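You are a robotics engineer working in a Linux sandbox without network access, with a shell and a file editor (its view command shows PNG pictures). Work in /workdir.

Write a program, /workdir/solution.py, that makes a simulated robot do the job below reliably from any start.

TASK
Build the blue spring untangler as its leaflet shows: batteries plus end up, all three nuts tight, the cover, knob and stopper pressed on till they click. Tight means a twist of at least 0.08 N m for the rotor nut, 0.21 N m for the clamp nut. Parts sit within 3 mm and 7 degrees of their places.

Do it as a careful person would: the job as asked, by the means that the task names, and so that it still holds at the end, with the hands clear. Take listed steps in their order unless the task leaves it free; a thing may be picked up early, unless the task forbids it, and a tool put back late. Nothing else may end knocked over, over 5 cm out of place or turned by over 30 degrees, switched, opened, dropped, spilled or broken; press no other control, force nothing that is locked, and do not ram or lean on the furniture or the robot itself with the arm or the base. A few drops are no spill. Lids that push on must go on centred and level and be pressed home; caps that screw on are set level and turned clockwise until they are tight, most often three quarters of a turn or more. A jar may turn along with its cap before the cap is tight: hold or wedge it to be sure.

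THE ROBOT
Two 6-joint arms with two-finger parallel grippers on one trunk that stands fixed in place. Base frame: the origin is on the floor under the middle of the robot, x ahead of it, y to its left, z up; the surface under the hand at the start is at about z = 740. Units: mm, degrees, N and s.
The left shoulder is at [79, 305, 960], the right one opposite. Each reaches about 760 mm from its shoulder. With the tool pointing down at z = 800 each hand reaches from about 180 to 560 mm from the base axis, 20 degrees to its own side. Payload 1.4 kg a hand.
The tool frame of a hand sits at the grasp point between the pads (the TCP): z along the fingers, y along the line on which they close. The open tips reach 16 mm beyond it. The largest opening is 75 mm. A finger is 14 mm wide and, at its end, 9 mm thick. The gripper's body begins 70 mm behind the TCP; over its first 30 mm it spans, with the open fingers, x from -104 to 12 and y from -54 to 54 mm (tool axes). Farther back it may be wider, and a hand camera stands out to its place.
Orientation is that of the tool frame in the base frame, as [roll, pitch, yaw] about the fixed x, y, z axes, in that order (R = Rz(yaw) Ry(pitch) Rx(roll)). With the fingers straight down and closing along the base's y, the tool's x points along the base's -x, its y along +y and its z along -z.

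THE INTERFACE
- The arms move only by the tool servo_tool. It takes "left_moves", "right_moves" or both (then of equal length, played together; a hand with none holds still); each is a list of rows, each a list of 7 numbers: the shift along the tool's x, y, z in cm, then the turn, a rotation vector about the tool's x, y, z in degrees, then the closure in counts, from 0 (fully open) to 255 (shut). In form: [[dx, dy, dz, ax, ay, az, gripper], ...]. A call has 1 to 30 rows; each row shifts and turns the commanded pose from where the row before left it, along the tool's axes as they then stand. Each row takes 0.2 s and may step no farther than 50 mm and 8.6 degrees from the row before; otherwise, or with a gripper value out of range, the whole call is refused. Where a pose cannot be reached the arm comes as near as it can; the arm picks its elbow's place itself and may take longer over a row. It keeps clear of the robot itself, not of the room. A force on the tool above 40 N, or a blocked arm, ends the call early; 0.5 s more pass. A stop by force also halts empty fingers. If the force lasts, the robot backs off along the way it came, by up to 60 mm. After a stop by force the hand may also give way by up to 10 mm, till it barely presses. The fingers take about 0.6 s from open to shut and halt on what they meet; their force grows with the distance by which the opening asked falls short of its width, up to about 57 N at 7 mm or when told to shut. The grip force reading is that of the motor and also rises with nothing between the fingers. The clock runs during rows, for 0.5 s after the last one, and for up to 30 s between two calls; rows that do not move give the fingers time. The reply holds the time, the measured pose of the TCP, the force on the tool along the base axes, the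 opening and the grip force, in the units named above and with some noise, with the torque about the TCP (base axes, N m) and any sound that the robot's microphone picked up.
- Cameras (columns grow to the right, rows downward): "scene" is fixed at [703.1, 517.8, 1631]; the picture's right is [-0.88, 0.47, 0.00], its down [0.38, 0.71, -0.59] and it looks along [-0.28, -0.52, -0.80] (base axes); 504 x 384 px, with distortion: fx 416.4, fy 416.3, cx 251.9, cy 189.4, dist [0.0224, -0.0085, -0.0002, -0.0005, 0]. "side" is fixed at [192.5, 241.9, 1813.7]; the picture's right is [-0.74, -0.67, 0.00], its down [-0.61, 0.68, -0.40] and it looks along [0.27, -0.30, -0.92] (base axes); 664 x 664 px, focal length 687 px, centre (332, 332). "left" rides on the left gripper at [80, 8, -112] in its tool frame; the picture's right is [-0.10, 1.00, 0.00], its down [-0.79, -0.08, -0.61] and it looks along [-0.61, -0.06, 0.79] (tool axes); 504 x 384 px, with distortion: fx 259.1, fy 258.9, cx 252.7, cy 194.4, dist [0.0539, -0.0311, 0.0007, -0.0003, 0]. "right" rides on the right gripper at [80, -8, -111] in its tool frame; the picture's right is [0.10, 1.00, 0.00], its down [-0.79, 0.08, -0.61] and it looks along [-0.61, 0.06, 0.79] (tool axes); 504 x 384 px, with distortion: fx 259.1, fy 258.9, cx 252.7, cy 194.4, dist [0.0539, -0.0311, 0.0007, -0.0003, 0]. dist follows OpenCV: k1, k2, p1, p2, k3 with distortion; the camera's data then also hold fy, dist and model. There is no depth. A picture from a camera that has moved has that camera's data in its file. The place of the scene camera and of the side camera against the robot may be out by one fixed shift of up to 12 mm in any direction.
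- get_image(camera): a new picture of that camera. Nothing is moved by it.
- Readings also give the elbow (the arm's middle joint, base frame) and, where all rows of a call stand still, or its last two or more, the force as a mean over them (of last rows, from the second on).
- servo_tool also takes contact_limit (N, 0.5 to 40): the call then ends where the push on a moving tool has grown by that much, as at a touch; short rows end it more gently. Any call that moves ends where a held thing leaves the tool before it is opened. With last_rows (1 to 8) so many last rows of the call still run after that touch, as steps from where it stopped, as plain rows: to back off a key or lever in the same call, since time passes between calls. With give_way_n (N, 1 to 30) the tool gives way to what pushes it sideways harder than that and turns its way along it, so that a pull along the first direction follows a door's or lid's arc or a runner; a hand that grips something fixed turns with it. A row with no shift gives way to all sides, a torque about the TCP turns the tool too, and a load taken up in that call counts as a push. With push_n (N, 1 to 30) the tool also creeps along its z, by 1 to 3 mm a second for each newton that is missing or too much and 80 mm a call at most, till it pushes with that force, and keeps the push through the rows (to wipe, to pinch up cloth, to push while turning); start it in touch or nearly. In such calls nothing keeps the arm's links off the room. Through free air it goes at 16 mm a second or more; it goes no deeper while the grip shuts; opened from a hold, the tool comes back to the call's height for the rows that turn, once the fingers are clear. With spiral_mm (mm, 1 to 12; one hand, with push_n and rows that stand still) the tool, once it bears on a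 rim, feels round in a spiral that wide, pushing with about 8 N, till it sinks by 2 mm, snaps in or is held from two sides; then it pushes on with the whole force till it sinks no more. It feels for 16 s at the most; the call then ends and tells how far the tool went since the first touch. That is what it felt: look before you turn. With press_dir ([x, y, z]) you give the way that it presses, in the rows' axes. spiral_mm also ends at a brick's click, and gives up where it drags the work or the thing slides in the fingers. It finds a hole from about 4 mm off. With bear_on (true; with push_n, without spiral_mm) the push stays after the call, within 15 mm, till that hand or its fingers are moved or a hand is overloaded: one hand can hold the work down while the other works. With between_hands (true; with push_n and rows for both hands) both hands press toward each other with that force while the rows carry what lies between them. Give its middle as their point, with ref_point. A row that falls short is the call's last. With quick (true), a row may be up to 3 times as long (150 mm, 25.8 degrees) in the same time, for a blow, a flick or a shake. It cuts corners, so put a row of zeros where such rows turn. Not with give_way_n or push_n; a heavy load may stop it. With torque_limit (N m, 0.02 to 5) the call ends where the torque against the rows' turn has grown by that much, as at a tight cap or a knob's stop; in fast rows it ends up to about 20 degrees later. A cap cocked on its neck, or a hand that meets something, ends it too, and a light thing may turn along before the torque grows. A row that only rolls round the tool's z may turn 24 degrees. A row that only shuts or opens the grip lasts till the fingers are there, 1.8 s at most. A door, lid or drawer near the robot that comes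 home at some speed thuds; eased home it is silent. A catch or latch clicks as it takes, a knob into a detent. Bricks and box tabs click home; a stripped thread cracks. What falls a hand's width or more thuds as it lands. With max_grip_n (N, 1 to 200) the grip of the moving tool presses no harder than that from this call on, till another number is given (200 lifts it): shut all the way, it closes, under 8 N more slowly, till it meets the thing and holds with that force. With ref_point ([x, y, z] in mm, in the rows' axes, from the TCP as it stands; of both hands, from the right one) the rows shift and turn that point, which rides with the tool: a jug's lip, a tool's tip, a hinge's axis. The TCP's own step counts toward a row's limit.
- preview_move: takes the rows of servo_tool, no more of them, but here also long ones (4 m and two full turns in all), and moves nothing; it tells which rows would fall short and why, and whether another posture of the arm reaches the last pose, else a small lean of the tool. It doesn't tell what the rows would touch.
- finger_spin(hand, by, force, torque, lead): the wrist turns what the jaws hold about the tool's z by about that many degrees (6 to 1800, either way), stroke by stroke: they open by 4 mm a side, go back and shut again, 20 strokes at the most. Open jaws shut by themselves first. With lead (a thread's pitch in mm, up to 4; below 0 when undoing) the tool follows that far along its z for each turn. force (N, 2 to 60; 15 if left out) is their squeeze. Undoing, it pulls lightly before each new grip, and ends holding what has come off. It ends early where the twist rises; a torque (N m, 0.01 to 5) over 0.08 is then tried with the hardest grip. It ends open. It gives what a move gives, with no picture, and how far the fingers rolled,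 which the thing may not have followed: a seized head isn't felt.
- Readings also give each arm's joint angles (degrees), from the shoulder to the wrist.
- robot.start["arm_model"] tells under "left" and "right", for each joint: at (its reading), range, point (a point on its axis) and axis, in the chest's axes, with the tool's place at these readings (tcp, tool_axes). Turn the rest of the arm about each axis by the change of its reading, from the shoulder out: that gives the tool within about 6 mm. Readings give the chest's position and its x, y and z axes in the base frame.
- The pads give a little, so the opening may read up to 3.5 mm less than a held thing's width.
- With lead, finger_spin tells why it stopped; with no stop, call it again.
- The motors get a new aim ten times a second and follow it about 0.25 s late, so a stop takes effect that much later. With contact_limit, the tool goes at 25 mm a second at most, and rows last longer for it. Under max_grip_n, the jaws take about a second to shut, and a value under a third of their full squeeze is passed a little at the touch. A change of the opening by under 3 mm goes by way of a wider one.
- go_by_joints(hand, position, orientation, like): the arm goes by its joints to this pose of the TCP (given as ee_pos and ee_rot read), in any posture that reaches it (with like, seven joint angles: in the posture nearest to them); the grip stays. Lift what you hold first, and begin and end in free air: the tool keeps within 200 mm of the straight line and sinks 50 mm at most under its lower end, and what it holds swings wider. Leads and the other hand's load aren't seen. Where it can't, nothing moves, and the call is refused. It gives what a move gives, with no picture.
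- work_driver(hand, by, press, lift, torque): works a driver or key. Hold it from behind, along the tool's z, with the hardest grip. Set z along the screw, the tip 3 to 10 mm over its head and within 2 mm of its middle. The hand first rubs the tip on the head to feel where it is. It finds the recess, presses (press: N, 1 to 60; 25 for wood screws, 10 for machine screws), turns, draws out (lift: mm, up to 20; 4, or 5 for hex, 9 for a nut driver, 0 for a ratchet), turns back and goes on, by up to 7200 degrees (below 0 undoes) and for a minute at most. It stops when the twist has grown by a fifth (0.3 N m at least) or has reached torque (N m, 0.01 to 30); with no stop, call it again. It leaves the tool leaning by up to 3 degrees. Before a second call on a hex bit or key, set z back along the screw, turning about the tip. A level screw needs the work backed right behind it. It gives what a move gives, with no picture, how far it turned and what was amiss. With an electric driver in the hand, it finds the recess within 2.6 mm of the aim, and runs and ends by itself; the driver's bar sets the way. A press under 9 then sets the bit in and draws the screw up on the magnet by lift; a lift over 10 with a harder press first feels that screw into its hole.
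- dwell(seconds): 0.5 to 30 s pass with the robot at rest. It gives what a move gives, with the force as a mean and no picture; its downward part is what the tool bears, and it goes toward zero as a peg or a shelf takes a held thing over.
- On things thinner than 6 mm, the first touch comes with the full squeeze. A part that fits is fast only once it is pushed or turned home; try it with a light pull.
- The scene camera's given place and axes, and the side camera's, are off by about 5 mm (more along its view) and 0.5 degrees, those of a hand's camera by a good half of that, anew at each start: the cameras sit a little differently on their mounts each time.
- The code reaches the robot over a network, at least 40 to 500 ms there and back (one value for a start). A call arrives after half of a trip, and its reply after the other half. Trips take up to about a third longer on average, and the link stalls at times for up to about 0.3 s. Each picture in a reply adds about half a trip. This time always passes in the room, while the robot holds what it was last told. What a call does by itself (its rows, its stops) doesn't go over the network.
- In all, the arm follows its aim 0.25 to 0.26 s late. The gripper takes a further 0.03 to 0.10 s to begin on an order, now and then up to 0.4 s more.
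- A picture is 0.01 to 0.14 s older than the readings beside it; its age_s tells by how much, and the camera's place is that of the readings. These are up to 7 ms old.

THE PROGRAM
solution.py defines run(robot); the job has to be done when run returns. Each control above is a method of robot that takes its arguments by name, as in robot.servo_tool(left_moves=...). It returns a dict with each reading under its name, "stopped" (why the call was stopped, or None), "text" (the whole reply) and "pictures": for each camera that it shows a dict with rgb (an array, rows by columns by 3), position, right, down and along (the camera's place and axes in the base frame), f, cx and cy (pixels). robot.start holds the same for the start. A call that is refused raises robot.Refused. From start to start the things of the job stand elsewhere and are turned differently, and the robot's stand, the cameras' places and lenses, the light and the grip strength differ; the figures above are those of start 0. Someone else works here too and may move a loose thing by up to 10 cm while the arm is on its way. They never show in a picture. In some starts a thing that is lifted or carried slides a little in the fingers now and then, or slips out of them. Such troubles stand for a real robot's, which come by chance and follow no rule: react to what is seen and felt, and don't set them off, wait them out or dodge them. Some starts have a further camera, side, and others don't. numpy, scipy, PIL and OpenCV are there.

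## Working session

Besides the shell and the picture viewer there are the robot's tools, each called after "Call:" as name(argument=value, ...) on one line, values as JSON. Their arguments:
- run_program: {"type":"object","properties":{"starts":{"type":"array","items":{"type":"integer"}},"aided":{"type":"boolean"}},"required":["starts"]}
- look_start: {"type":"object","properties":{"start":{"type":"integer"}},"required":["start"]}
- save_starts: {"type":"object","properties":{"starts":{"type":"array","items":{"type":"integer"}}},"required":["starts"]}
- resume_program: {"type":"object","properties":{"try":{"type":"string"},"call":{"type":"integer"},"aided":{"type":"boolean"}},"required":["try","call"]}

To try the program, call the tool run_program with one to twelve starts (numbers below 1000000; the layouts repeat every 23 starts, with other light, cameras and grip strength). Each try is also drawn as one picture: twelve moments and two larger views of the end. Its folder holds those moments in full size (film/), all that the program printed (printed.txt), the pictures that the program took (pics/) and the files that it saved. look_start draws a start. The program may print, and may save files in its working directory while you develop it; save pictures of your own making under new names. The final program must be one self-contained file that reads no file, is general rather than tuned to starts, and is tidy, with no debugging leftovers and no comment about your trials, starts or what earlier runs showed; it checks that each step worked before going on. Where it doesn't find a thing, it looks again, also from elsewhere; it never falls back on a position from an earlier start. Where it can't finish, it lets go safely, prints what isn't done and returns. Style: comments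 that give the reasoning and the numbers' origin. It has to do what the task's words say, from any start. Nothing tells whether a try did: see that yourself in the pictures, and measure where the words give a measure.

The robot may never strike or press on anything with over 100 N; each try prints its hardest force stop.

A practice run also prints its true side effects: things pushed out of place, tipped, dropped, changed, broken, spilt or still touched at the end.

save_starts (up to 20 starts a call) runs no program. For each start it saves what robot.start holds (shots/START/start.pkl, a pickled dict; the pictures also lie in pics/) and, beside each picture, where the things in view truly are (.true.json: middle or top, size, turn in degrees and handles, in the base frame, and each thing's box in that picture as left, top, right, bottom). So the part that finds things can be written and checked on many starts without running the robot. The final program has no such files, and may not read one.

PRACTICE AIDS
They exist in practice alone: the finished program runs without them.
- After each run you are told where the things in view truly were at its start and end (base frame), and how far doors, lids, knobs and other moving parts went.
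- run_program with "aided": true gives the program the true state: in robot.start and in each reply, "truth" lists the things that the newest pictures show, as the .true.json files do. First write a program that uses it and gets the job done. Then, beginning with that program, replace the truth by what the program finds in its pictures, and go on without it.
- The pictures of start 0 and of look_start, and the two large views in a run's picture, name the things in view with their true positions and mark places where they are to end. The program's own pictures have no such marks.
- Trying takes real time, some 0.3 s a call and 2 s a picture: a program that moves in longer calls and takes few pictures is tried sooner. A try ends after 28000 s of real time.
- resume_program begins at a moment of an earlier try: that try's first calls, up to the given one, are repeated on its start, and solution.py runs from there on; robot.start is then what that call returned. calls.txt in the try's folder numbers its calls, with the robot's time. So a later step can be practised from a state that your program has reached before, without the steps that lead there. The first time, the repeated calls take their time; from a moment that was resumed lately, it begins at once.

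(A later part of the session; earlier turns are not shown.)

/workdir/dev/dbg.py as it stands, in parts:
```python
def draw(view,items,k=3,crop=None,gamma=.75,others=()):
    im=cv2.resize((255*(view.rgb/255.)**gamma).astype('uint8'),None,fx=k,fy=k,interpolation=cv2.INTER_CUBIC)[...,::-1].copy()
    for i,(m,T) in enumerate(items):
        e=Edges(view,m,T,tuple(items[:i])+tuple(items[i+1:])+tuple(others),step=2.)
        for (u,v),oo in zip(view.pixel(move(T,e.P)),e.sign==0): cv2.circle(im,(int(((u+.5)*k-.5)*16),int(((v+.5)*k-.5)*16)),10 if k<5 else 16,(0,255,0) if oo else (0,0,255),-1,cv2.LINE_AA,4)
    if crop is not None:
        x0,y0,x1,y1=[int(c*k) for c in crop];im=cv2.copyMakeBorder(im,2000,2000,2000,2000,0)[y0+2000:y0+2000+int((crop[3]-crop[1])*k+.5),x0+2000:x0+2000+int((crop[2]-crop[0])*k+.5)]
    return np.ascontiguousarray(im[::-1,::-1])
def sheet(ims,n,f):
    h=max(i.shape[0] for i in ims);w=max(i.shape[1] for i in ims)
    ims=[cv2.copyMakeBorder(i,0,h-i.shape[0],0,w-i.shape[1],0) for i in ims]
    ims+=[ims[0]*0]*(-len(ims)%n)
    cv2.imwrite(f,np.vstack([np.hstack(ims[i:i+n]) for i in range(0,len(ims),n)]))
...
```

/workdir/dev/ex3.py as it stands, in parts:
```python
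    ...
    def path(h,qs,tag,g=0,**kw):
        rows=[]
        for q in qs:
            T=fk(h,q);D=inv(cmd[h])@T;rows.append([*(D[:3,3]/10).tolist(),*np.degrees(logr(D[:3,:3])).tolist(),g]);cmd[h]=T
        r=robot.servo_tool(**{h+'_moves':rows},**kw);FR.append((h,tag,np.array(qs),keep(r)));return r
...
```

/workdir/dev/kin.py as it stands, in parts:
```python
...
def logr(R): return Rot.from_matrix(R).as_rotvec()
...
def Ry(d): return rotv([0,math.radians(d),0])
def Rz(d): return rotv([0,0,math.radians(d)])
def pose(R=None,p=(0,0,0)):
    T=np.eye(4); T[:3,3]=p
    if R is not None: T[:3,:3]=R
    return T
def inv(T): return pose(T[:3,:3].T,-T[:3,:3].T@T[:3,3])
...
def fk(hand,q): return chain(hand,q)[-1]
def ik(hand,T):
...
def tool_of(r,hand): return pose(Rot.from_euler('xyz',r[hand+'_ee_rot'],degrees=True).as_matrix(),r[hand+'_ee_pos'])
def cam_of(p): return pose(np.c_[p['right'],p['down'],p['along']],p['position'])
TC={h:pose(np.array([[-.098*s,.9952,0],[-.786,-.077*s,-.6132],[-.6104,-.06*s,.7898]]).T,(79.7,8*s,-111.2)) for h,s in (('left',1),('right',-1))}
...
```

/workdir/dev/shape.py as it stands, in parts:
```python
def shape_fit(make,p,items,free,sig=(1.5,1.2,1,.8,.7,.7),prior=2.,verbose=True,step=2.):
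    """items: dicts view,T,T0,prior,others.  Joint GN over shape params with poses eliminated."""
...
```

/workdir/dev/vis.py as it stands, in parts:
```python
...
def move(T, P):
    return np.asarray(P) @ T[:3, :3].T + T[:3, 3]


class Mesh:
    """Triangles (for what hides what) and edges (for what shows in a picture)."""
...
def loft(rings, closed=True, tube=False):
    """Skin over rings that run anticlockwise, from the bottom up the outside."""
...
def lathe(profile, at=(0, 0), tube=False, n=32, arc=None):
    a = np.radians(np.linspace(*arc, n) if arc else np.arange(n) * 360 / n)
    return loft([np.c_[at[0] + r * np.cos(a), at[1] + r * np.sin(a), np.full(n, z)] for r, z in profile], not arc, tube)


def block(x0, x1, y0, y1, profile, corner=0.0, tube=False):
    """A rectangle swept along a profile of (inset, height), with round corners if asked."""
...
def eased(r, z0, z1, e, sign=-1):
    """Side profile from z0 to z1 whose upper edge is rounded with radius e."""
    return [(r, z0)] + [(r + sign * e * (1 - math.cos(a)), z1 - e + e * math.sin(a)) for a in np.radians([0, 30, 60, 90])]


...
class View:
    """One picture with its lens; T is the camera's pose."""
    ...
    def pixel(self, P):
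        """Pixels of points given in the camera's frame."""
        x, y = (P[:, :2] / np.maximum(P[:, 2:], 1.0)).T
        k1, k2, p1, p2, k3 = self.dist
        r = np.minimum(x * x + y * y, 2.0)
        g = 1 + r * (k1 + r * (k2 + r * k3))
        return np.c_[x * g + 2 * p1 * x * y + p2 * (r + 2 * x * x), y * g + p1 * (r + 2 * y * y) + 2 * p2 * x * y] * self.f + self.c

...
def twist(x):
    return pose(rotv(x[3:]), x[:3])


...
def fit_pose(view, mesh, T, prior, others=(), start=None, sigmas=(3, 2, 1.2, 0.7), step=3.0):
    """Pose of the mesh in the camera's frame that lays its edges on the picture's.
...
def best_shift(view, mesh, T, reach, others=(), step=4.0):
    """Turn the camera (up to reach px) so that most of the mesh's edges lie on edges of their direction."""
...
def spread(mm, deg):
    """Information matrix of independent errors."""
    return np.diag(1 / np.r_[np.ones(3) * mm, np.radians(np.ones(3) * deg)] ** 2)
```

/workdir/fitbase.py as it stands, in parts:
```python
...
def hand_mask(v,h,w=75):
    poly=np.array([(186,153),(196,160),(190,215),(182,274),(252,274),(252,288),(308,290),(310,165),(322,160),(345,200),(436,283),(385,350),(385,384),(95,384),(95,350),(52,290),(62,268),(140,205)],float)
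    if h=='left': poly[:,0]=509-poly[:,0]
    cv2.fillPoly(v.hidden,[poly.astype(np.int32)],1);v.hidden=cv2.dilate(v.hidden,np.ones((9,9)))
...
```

View /workdir/v/a.png

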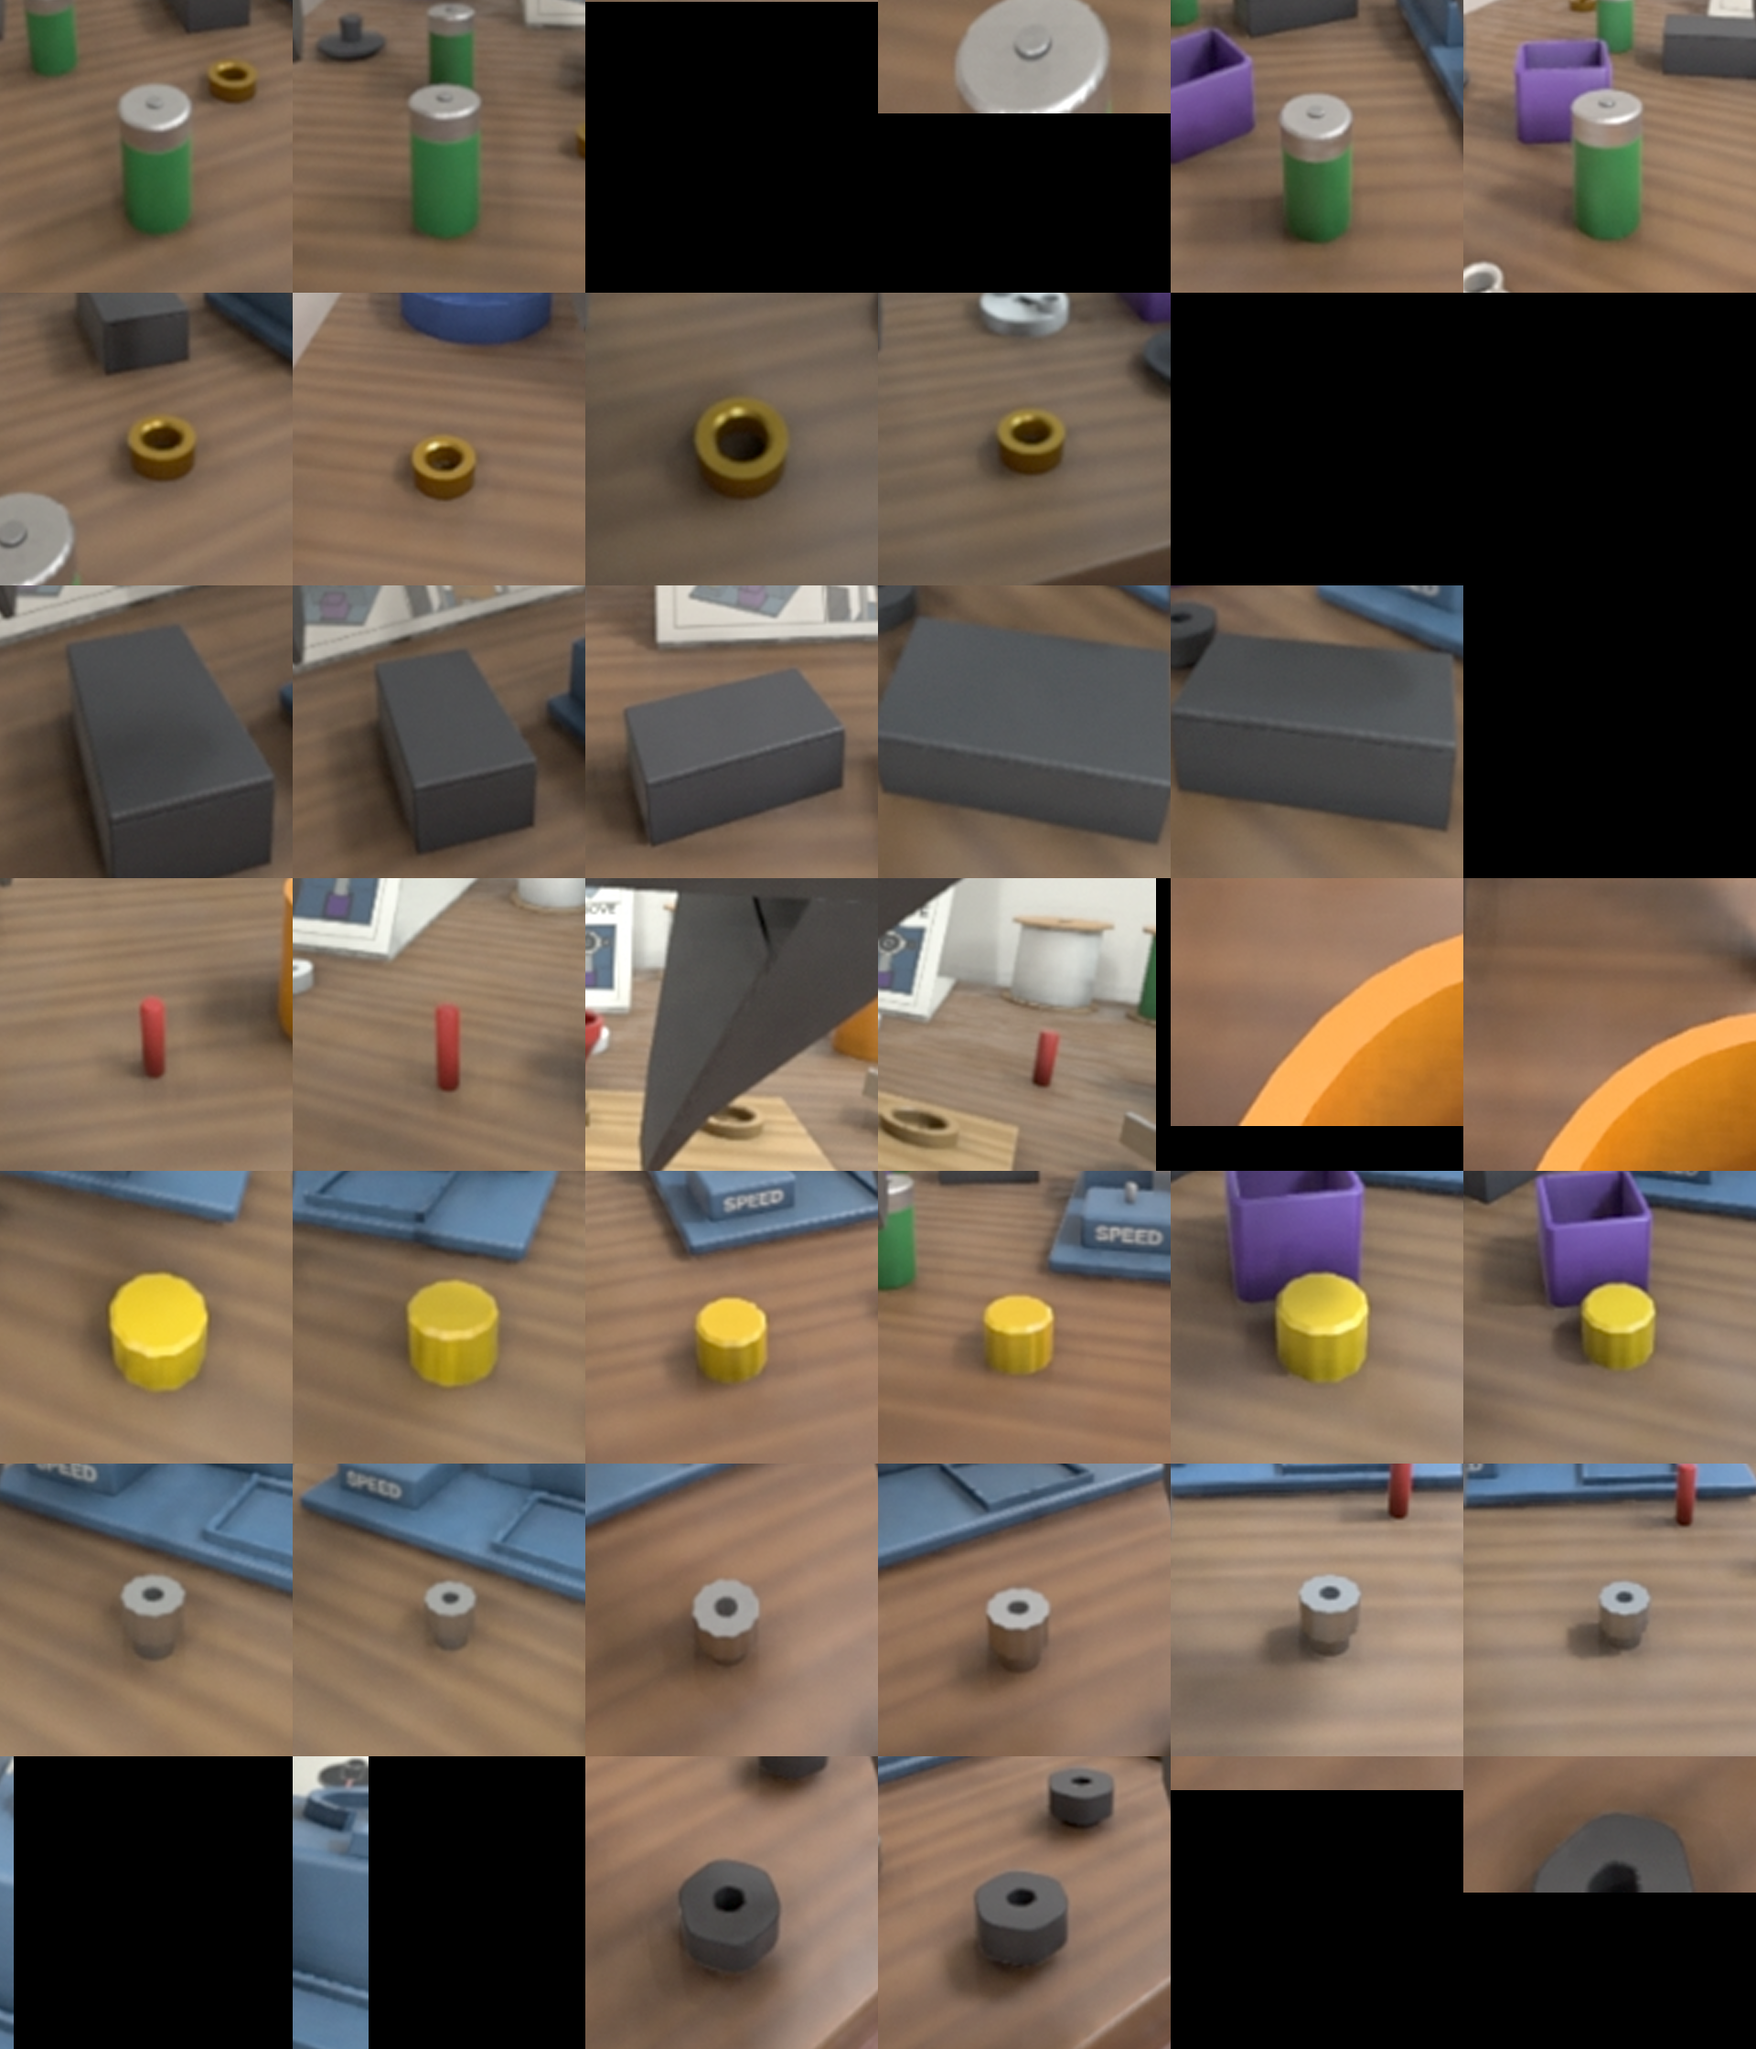

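```bash
cd /workdir; python - <<'E'
import cv2,numpy as np
ims=[cv2.resize(cv2.imread(f'runs/005_start0/pics/{n:03d}_right.png')[::-1,::-1][110:],None,fx=2,fy=2,interpolation=cv2.INTER_CUBIC) for n in (23,25,28,30,32,35)]
cv2.imwrite('v/a.png',np.vstack([np.hstack(ims[i:i+2]) for i in (0,2,4)]))
E
```

```text
(no output)
```

View /workdir/v/a.png

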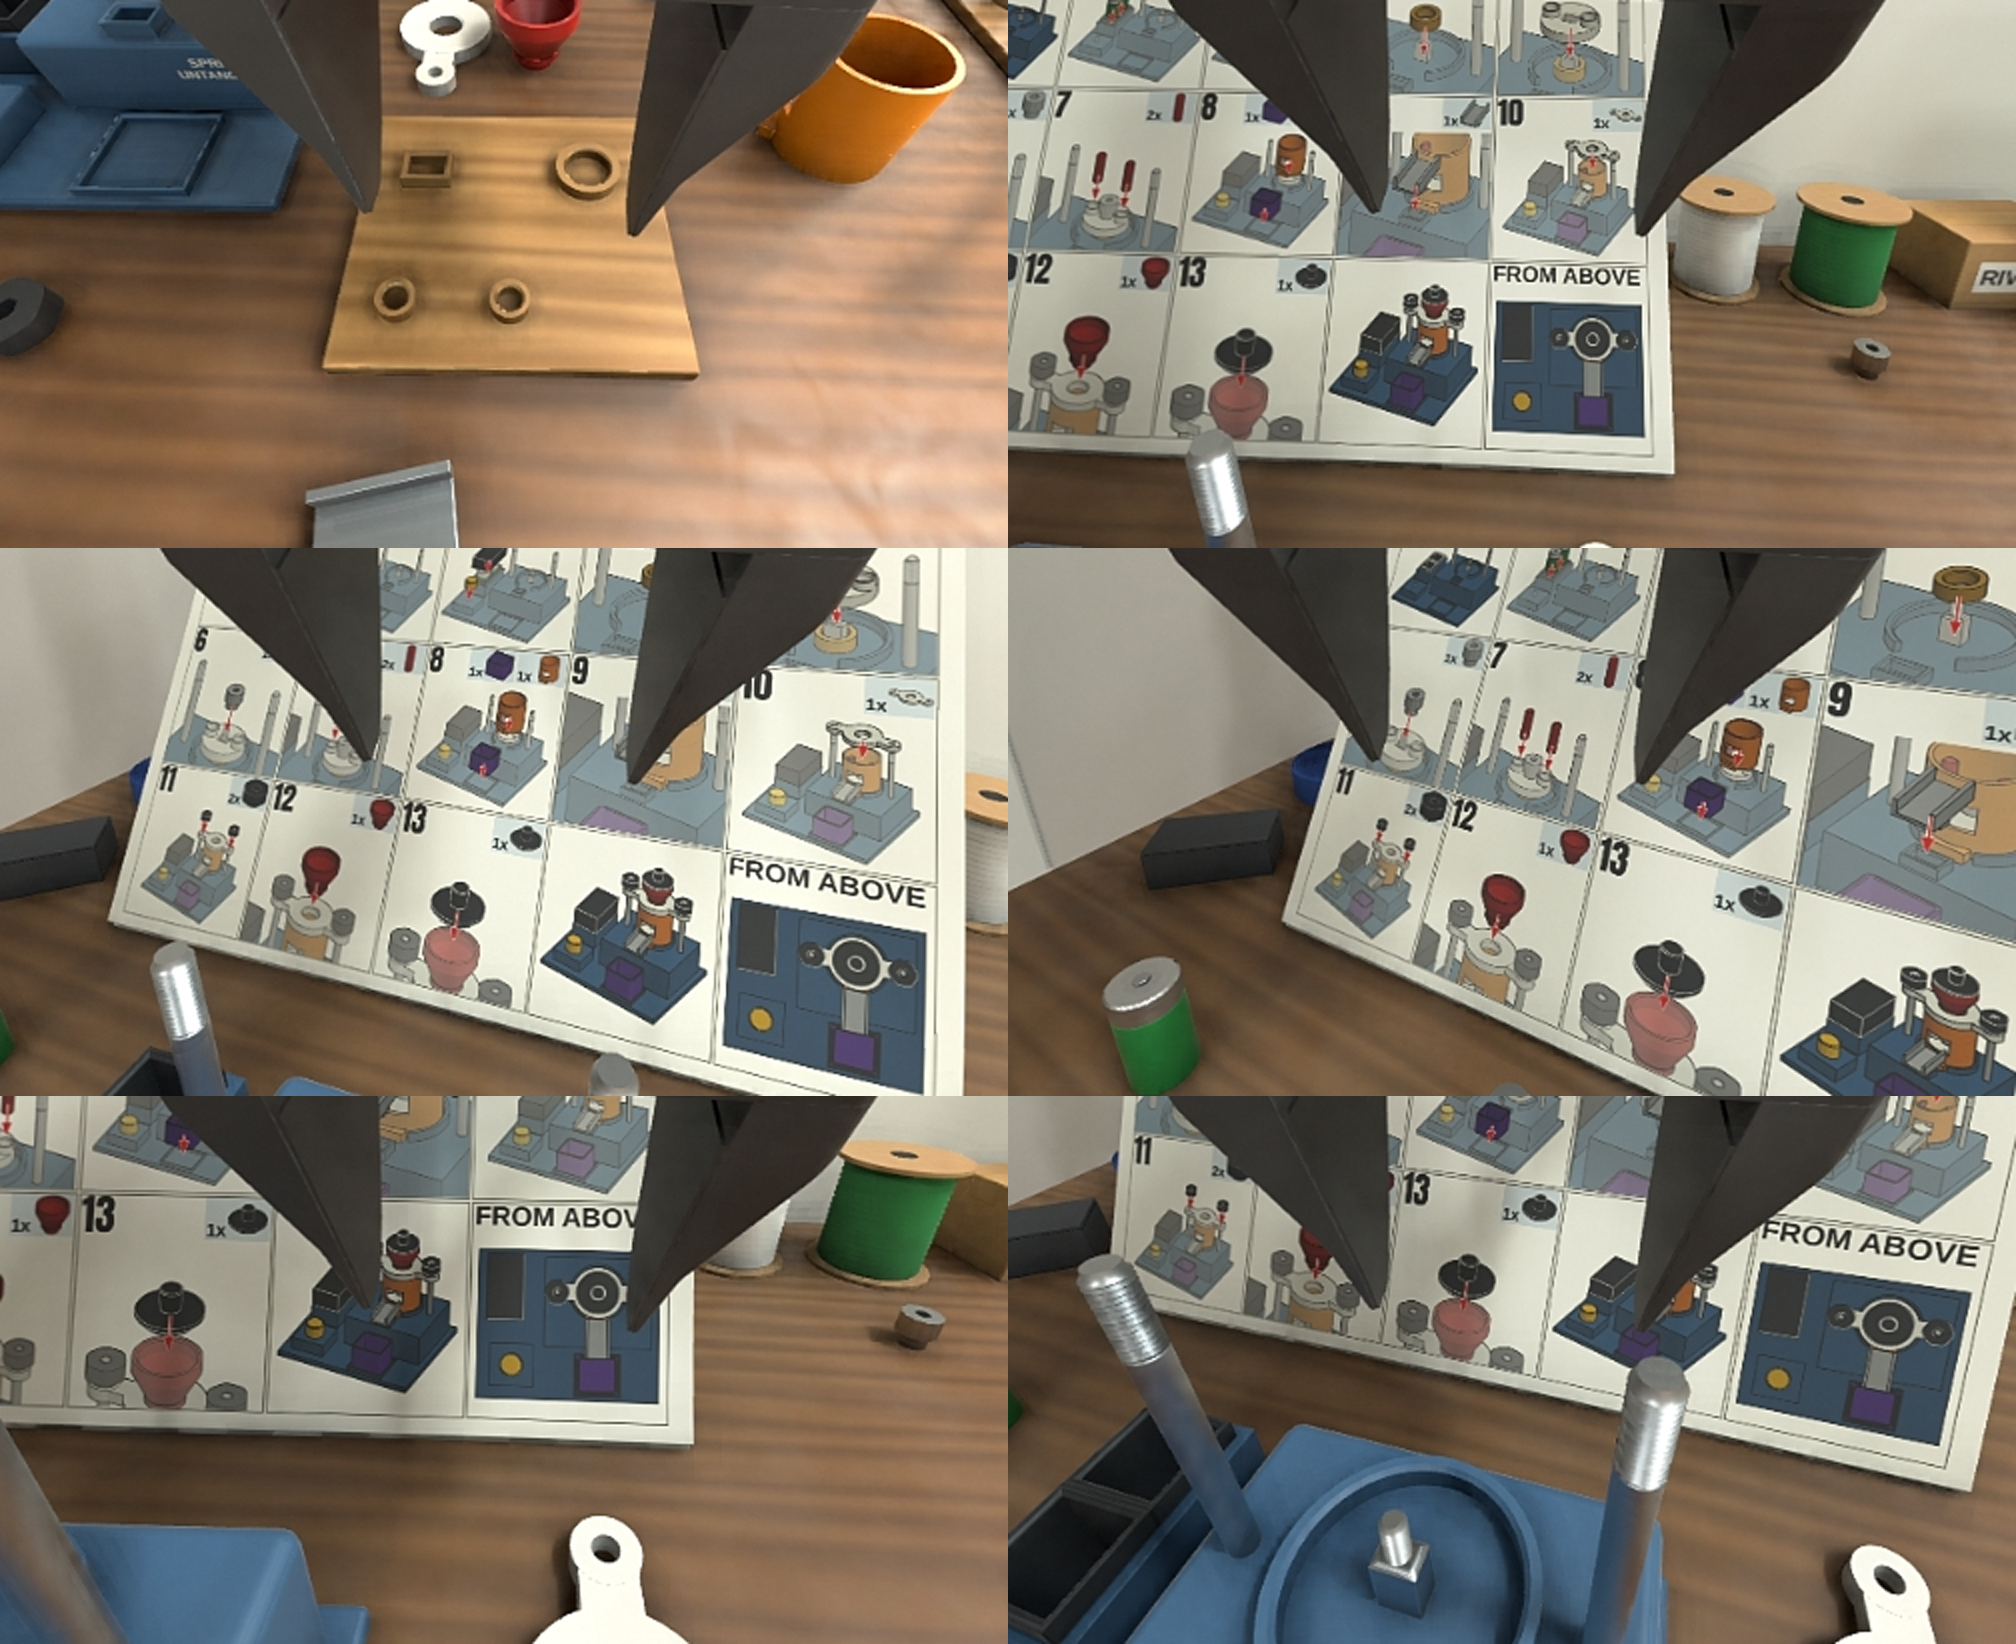

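```bash
cd /workdir; cat > t13.py <<'E'
exec(open('fitbase.py').read().split("if __name__")[0])
ims=[]
st,LOG,FR=pickle.load(open(f'runs/007_start0/log.pkl','rb'))
H=[x for x in LOG if x[1]=='hand']
for k in (2,4,5,1):
    h,tag,r,pic,n=H[k];o='left' if h=='right' else 'right'
    v=View(pic);T=inv(v.T)@tool_of(r,o);uv=v.pixel(move(T,[[-30,0,-70]]))[0]
    crop=(uv[0]-110,uv[1]-100,uv[0]+110,uv[1]+120);K=4
    im=draw(v,[],K,crop,gamma=.5)
    def P(p):
        u=v.pixel(move(T,[p]))[0];return (int(im.shape[1]-(u[0]+.5-crop[0])*K),int(im.shape[0]-(u[1]+.5-crop[1])*K))
    for a,b in (((0,37.5,16),(0,37.5,-70)),((0,-37.5,16),(0,-37.5,-70)),((12,54,-70),(12,-54,-70)),((-104,54,-70),(-104,-54,-70)),((12,54,-70),(-104,54,-70)),((12,-54,-70),(-104,-54,-70)),((80,0,-111),(0,0,-111)),((-44,0,-70),(-44,0,-166))):
        cv2.line(im,P(a),P(b),(0,255,0),1,cv2.LINE_AA)
    ims.append(im);print(inv(T)[:3,3])
sheet(ims,2,'v/a.png')
E
OMP_NUM_THREADS=1 python t13.py
```

```text
[ -97.14 -283.96  -73.75]
[-301.54   -2.06  -81.33]
[ -97.81 -294.26  -14.22]
[  91.26 -254.43 -170.88]
```

View /workdir/v/a.png

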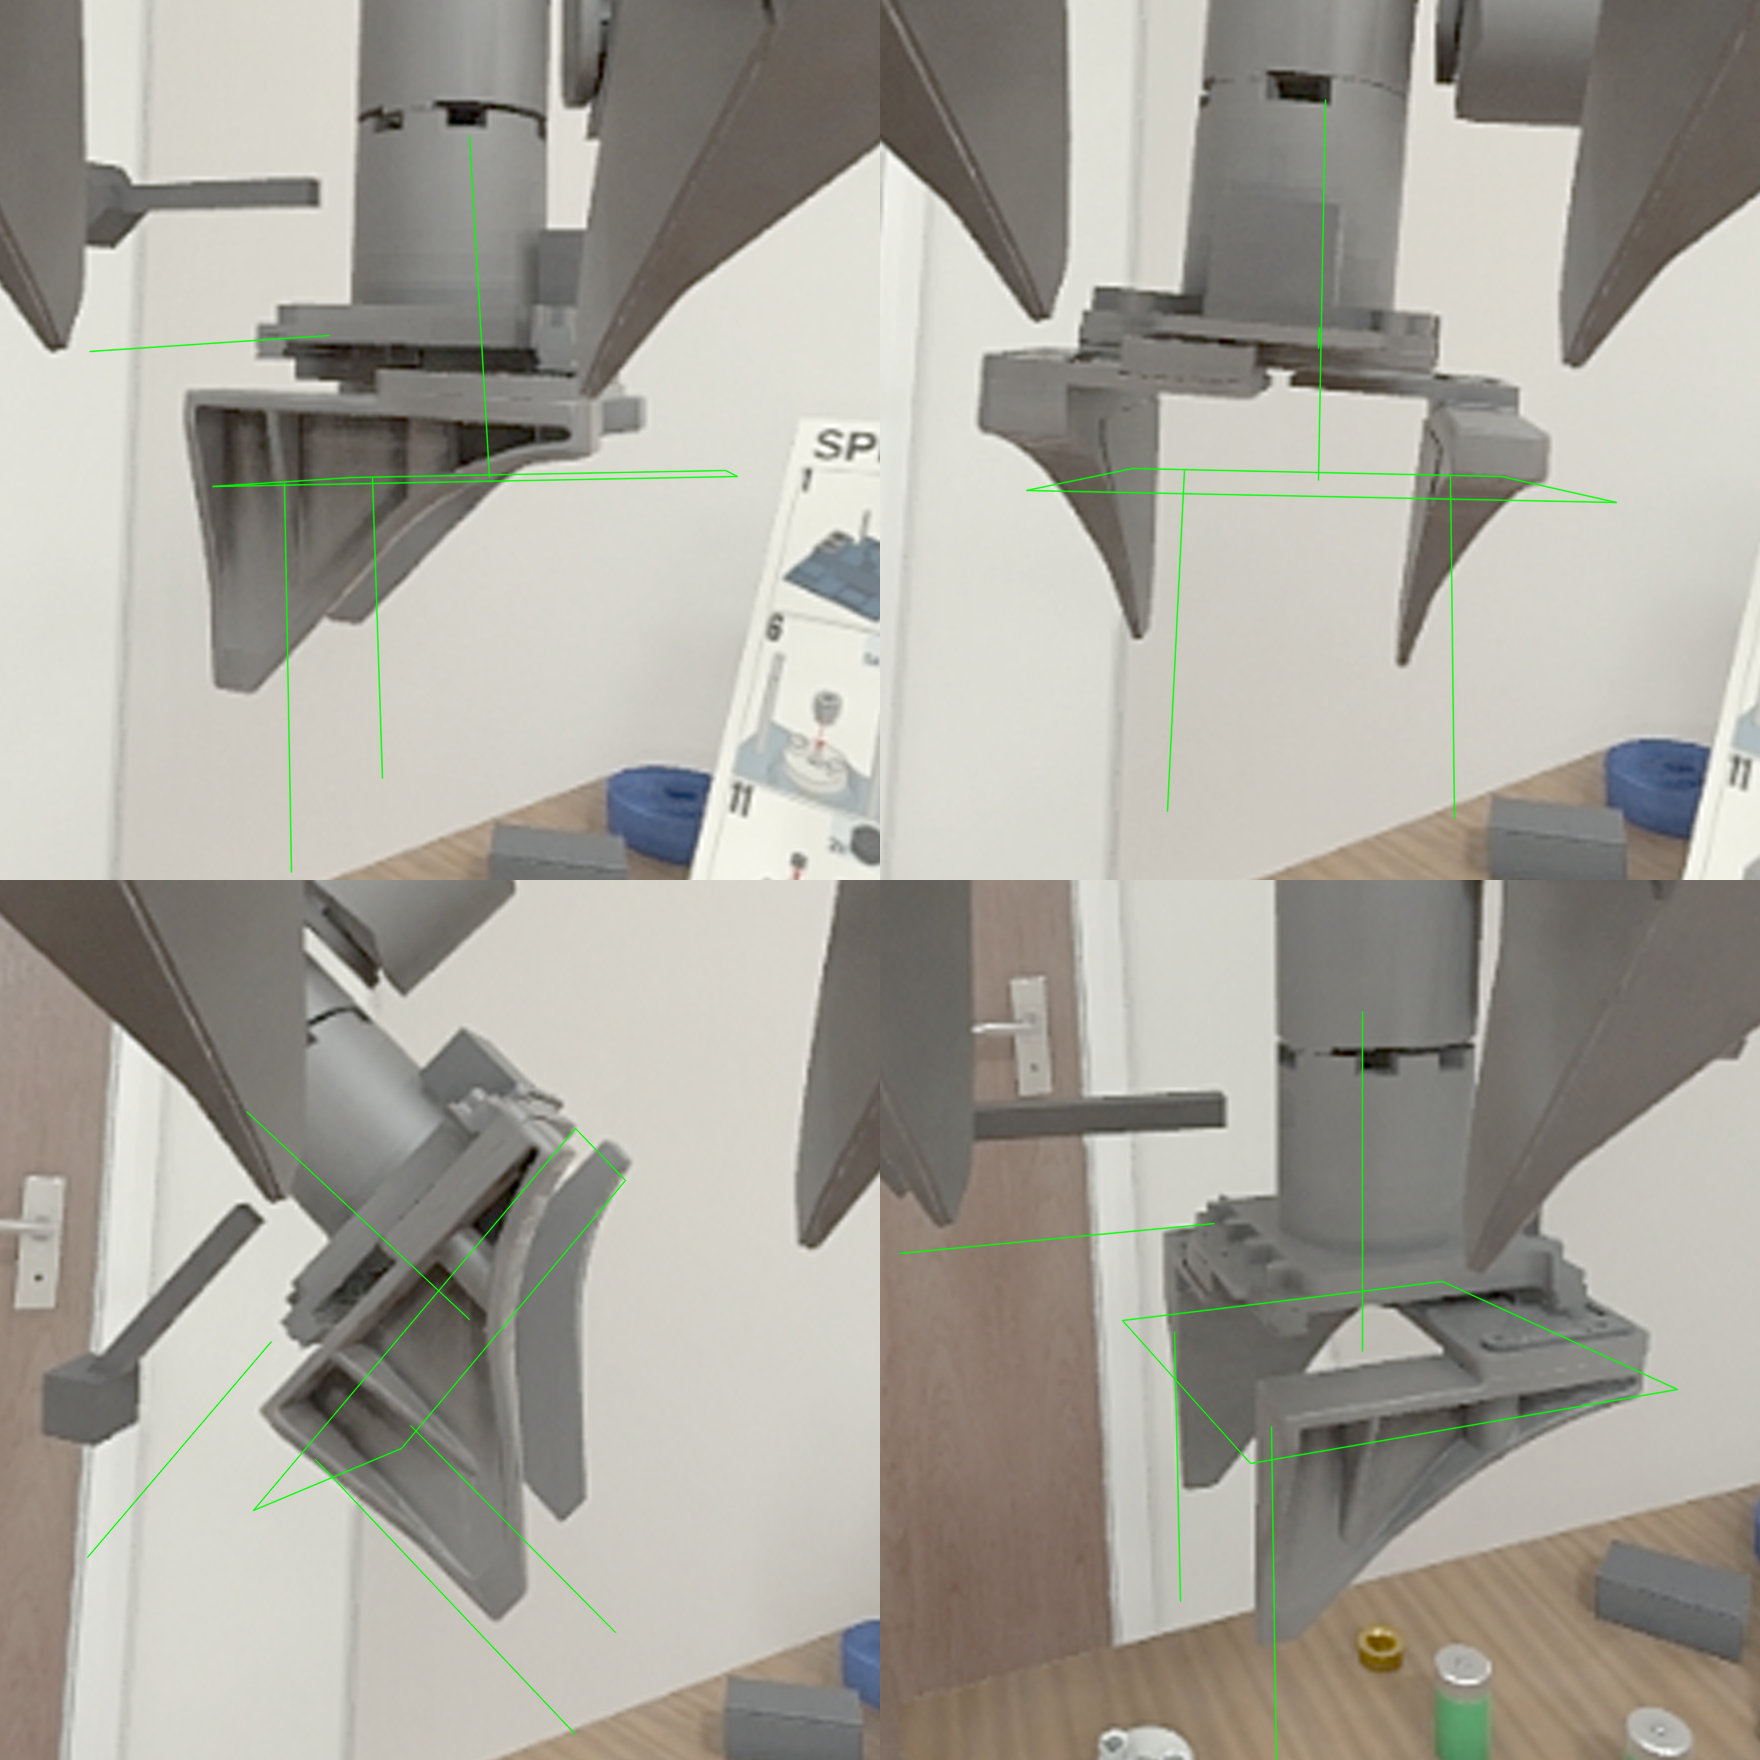

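```bash
cd /workdir
cat > parts0.py <<'E'
exec(open('fitbase.py').read().split("if __name__")[0]);exec(open('dev/shape.py').read())
def hexa(r,c,z0,z1,n=6):
    a=np.radians([360/n*k+d for k in range(n) for d in (-c,0,c)]);rr=np.tile([r*.975,r,r*.975],n)
    return loft([np.c_[rr*np.cos(a),rr*np.sin(a),np.full(len(a),z)] for z in (z0,z1)])
def placed(piece,T): return (move(T,piece[0]),piece[1])
def tone(piece,t): return (*piece[:2],t)
class P(dict):
    __getattr__=dict.__getitem__
def m_cell(p): return [tone(lathe([(p.r-.8,0),(p.r,.8),(p.r,p.b)]),.5),lathe(eased(p.r+.02,p.b,p.h,p.e)),lathe([(p.n,p.h),(p.n,50)],n=12)]
def m_spacer(p): return [lathe([(p.r,0),(p.r,p.h-.4),(p.r-.4,p.h),(p.i+p.c,p.h),(p.i,p.h-p.c),(p.i,0)],tube=True)]
def m_rotor(p): return [lathe([(p.r,0),(p.r,p.d)],n=48),tone(block(-p.a,p.a,-p.b,p.b,[(0,p.d),(0,p.d+.05)]),.4)]+[lathe([(p.o,p.d),(p.o,p.h),(p.i+.7,p.h),(p.i,p.h-.7),(p.i,p.d)],(0,s*p.y),True,20) for s in (1,-1)]
def m_drum(p): return [lathe([(p.r,0),(p.r,p.h),(p.i,p.h),(p.i,0)],tube=True,n=48),tone(lathe([(p.r+.05,p.w0),(p.r+.05,p.w1),(p.i-.05,p.w1),(p.i-.05,p.w0)],tube=True,n=9,arc=(180-p.wa*2,180+p.wa*2)),0),block(-p.k,-p.i,-p.ky,p.ky,[(0,0),(0,p.kz)])]
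def m_cup(p): return [block(-p.a,p.a,-p.b,p.b,[(0,0),(0,p.h),(p.w,p.h),(p.w,2)],p.c,True)]
def m_chute(p):
    T=pose(Ry(-p.s*3),(p.x,0,p.z));U=[(-p.w,0),(p.w,0),(p.w,p.h),(p.w-p.t,p.h),(p.w-p.t,p.f),(p.t-p.w,p.f),(p.t-p.w,p.h),(-p.w,p.h)]
    return [placed(block(-p.l,p.l,y0,y1,[(0,0),(0,h)]),T) for y0,y1,h in ((-p.w,p.t-p.w,p.h),(p.w-p.t,p.w,p.h),(p.t-p.w,p.w-p.t,p.f))]+[block(-p.a,p.a,-p.b,p.b,[(0,0),(0,p.z+1)])]
def m_plate(p): return [lathe([(p.r,0),(p.r,p.h),(p.i+.8,p.h),(p.i,p.h-.8),(p.i,0)],tube=True,n=48)]+[x for s in (1,-1) for x in (lathe([(p.e,0),(p.e,p.h),(p.ei,p.h),(p.ei,0)],(0,s*p.y),True,24),block(-p.a,p.a,*sorted((s*24,s*39)),[(0,0),(0,p.h)]))]
def m_hopper(p): return [lathe([(p.n-1,0),(p.n,1),(p.n,p.z0),(p.c,p.z0),(p.c,p.z1),(p.m,p.z1+.1),(p.r,p.z2),(p.r,p.h),(p.i,p.h),(p.i,p.z2),(p.n-2.5,p.z1),(p.n-2.5,0)],tube=True,n=40)]
def m_cover(p): return [block(-p.a,p.a,-p.b,p.b,[(0,0),(0,p.h)])]
def m_knob(p): return [lathe([(p.r,0),(p.r,p.h-p.e),(p.r-p.e,p.h)])]
def m_rnut(p): return [tone(lathe([(p.n,0),(p.n,p.z)],n=20),.7),lathe([(p.r,p.z),(p.r,p.h),(p.i,p.h),(p.i,p.z)],tube=True,n=24)]
def m_cnut(p): return [lathe([(p.n,0),(p.n,p.z)],n=24),hexa(p.r,p.c*5,p.z,p.h),tone(lathe([(p.i,p.h),(p.i,p.h+.05)],n=16),.3)]
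def m_peg(p): return [lathe([(p.r-p.e,0),(p.r,p.e),(p.r,p.h-p.e),(p.r-p.e,p.h)],n=20)]
PARTS={'battery cell':(m_cell,dict(r=12.5,b=39.5,h=48.5,e=1.2,n=3),0,[]),'spacer ring':(m_spacer,dict(r=12,h=10,i=7,c=1),0,['h']),
'beater rotor':(m_rotor,dict(r=22.7,d=9,a=4,b=5.5,o=7,h=16,i=4.9,y=16),180,['h']),'untangler drum':(m_drum,dict(r=27,h=60,i=24,w0=18,w1=38,wa=14,k=31,ky=13,kz=6),360,['h']),
'spring cup':(m_cup,dict(a=21,b=23,h=38,w=2.5,c=4),180,['h']),'outlet chute':(m_chute,dict(s=4,x=0,z=13,w=13,h=12,t=2.5,f=2.5,l=20.5,a=4.7,b=7.7),360,['w']),
'drum plate':(m_plate,dict(r=28,h=9,i=10,e=11,ei=4.5,y=45,a=8),180,['y']),'feed hopper':(m_hopper,dict(n=9.5,z0=7,c=13.5,z1=10,m=12,r=23.5,z2=33,h=42,i=20.5),0,['h']),
'battery cover':(m_cover,dict(a=36.5,b=20,h=28),180,['a']),'speed knob':(m_knob,dict(r=13,h=17.5,e=1.2),0,['h']),'rotor nut':(m_rnut,dict(n=6,z=6,r=9,h=18,i=3),0,['h']),
'clamp nut':(m_cnut,dict(n=9,z=5,r=14,c=2,h=17,i=4),60,['h']),'beater peg':(m_peg,dict(r=4.5,e=1,h=32),0,['h'])}
def maker(name): return lambda p:Mesh(*PARTS[name][0](P(p)))
E
cat > t14.py <<'E'
exec(open('parts0.py').read())
from scipy.optimize import least_squares
# calibrate each arm of runs 006 so that close-ups have true camera poses
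p,D=pickle.load(open('basefits3.pkl','rb'));CAL={}
for key in sorted({(d[0],d[2]) for d in D if d[0]}):
    dd=[d for d in D if (d[0],d[2])==key and d[7]>.6];h=key[1];qs=[ik(h,cam_of(d[4])@inv(TC[h])) for d in dd];dd=[d for d,q in zip(dd,qs) if q is not None];qs=[q for q in qs if q is not None]
    B0=dd[0][5]
    def res(x):
        B=pose(Rz(x[2]),B0[:3,3]+[x[0],x[1],0]);y=x[3:];R=[]
        for d,q in zip(dd,qs):
            E=inv(B)@fk(h,q+y[:6]*[.7,1,1,2,2,2])@twist(np.r_[y[6:9]*2,y[9:12]*.005])@TC[h]@d[6];R.append(np.r_[move(E,[-30,0,50])-[-30,0,50],np.degrees(logr(E[:3,:3]))*3])
        return np.r_[np.ravel(R),x[3:],x[:2]/15,x[2]/1]
    CAL[key]=least_squares(res,np.zeros(15),loss='soft_l1').x[3:];print(key,len(dd),CAL[key])
out=[]
for s in (18,5,14,10):
    st,LOG,FR=pickle.load(open(f'runs/006_start{s}/log.pkl','rb'))
    for h,tag,r,pic in LOG:
        y=CAL.get((s,h),np.zeros(12));q=ik(h,cam_of(pic)@inv(TC[h]))
        if q is None: continue
        out.append((s,h,tag,pic,fk(h,q+y[:6]*[.7,1,1,2,2,2])@twist(np.r_[y[6:9]*2,y[9:12]*.005])@TC[h],st['truth']))
pickle.dump(out,open('views006.pkl','wb'))
E
OMP_NUM_THREADS=1 python t14.py
cat > t15.py <<'E'
exec(open('parts0.py').read())
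import sys,os
V=pickle.load(open('views006.pkl','rb'));RES=pickle.load(open('partfits.pkl','rb')) if os.path.exists('partfits.pkl') else {}
ims=[]
for name in PARTS:
    if not any(a in name for a in sys.argv[1:]): continue
    fn,p,sym,fixed=PARTS[name];make=maker(name);M=make(p);items=[];cand=[]
    for s,h,tag,pic,C,truth in V:
        for t in truth:
            if t['name']!=name or t['tilt']>5: continue
            c=move(inv(C),t['centre']);d=np.linalg.norm(c)
            if c[2]<60 or d>300: continue
            v=View(pic,C);uv=v.pixel(c[None])[0]
            if not (50<uv[0]<454 and 30<uv[1]<150 or 200<uv[0]<305 and 30<uv[1]<240): continue
            cand.append((d,s,h,pic,C,t))
    for d,s,h,pic,C,t in sorted(cand,key=lambda x:x[0])[:20]:
        v=View(pic,C);hand_mask(v,h);best=[]
        for yaw in ([0] if not sym else [t['yaw']+a for a in (0,90,180,270)][:max(2,sym//90)]):
            T0=inv(C)@pose(Rz(yaw),(*t['centre'][:2],t['foot_top_z'][0]));T,sc=best_shift(v,M,T0,28,step=2.)
            pr=spread((15,15,3),(.7,.7,5));T,H,sh=fit_pose(v,M,T0,pr,start=T,sigmas=(3,2,1.5,1,.7),step=2.);best.append((sh,yaw-t['yaw'],T0,T))
        sh,dy,T0,T=max(best,key=lambda x:x[0])
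        items.append(dict(view=v,T=T,T0=T0,prior=pr,share=sh,dy=dy,d=d))
    top=max(i['share'] for i in items);items=[i for i in items if i['share']>top*.72]
    print(name,len(items),[(round(i['share'],2),round(i['dy'])) for i in items])
    p=shape_fit(make,p,items,[k for k in p if k not in fixed],sig=(1.5,1.2,1,1,.8,.8,.7,.7),verbose=False,step=1.5);print({k:round(x,2) for k,x in p.items()},np.mean([i['share'] for i in items]).round(2))
    RES[name]=p;M=make(p)
    for it in items[:5]:
        v=it['view'];uv=v.pixel(move(it['T'],[M.V.mean(0)]))[0];w=min(64,np.ptp(v.pixel(move(it['T'],M.V)),axis=0).max()/2+6);ims.append(cv2.resize(draw(v,[(M,it['T'])],192/w,(uv[0]-w,uv[1]-w,uv[0]+w,uv[1]+w)),(384,384)))
    ims+=[ims[0]*0]*(-len(ims)%5)
sheet(ims,5,'v/a.png');pickle.dump(RES,open('partfits.pkl','wb'))
E
time OMP_NUM_THREADS=1 python t15.py 'beater rotor' drum chute cup
```

```text
(5, 'left') 8 [ 0.27  0.25  0.   -0.8  -0.08 -0.9  -0.63  0.76 -1.58 -1.06  0.02  0.03]
(5, 'right') 3 [-0.45  1.29 -0.15  2.75  0.52 -0.28 -0.48  0.14  1.62 -0.36 -0.09  0.02]
(10, 'left') 3 [-0.08  0.79  0.21 -0.2  -0.02 -0.   -0.59  0.78  1.14 -0.31 -0.61 -0.07]
(10, 'right') 11 [-0.5   0.18  0.39 -0.25  0.59 -0.09 -0.2   0.99  1.21  0.76  0.21 -0.07]
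(14, 'left') 14 [-0.26 -0.25  1.11 -0.64  0.84  1.59 -0.34  1.1  -1.06 -0.55 -1.59 -0.21]
(14, 'right') 1 [ 0.1   0.06  0.23  1.04 -0.49 -0.02 -0.02  0.07 -0.08  0.1   0.1  -0.  ]
(18, 'left') 4 [-0.41 -0.23  0.62 -0.47  0.61 -0.24 -0.08  0.2   0.95 -0.37 -1.3   0.01]
(18, 'right') 12 [-0.53 -0.03  0.48 -0.55  1.15  0.65 -0.74  0.72  0.1   0.1   0.59 -0.14]
beater rotor 16 [(0.87, 90), (0.89, 90), (0.87, 90), (0.85, 90), (0.81, 90), (0.93, 90), (0.88, 90), (0.85, 90), (0.85, 90), (0.89, 90), (0.89, 90), (0.84, 90), (0.93, 90), (0.86, 90), (0.92, 90), (0.92, 90)]
{'r': 22.74, 'd': 9.0, 'a': 4.11, 'b': 5.38, 'o': 7.07, 'h': 16, 'i': 4.5, 'y': 16.09} 0.89
untangler drum 13 [(0.9, 0), (0.89, 180), (0.89, 180), (0.96, 270), (0.88, 180), (0.94, 90), (0.91, 90), (0.92, 270), (0.94, 0), (0.92, 0), (0.92, 180), (0.89, 180), (0.81, 180)]
{'r': 27.21, 'h': 60, 'i': 23.63, 'w0': 18.33, 'w1': 35.95, 'wa': 14.07, 'k': 32.35, 'ky': 12.81, 'kz': 6.16} 0.91
spring cup 13 [(0.85, 90), (0.84, 90), (0.89, 90), (0.8, 90), (0.87, 90), (0.83, 90), (0.67, 90), (0.84, 90), (0.79, 90), (0.84, 90), (0.73, 90), (0.84, 90), (0.8, 90)]
{'a': 21.72, 'b': 23.76, 'h': 38, 'w': 2.95, 'c': 5.15} 0.85
outlet chute 6 [(0.72, 90), (0.78, 90), (0.64, 90), (0.83, 90), (0.74, 90), (0.73, 90)]
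{'s': 2.08, 'x': -0.69, 'z': 12.88, 'w': 13, 'h': 11.92, 't': 3.37, 'f': 1.67, 'l': 21.24, 'a': 4.74, 'b': 8.05} 0.87
drum plate 3 [(0.92, 90), (0.67, 90), (0.87, 90)]
{'r': 28.26, 'h': 8.88, 'i': 10.14, 'e': 11.31, 'ei': 4.09, 'y': 45, 'a': 9.24} 0.89
real	0m31.780s
user	0m29.903s
sys	0m1.514s
```

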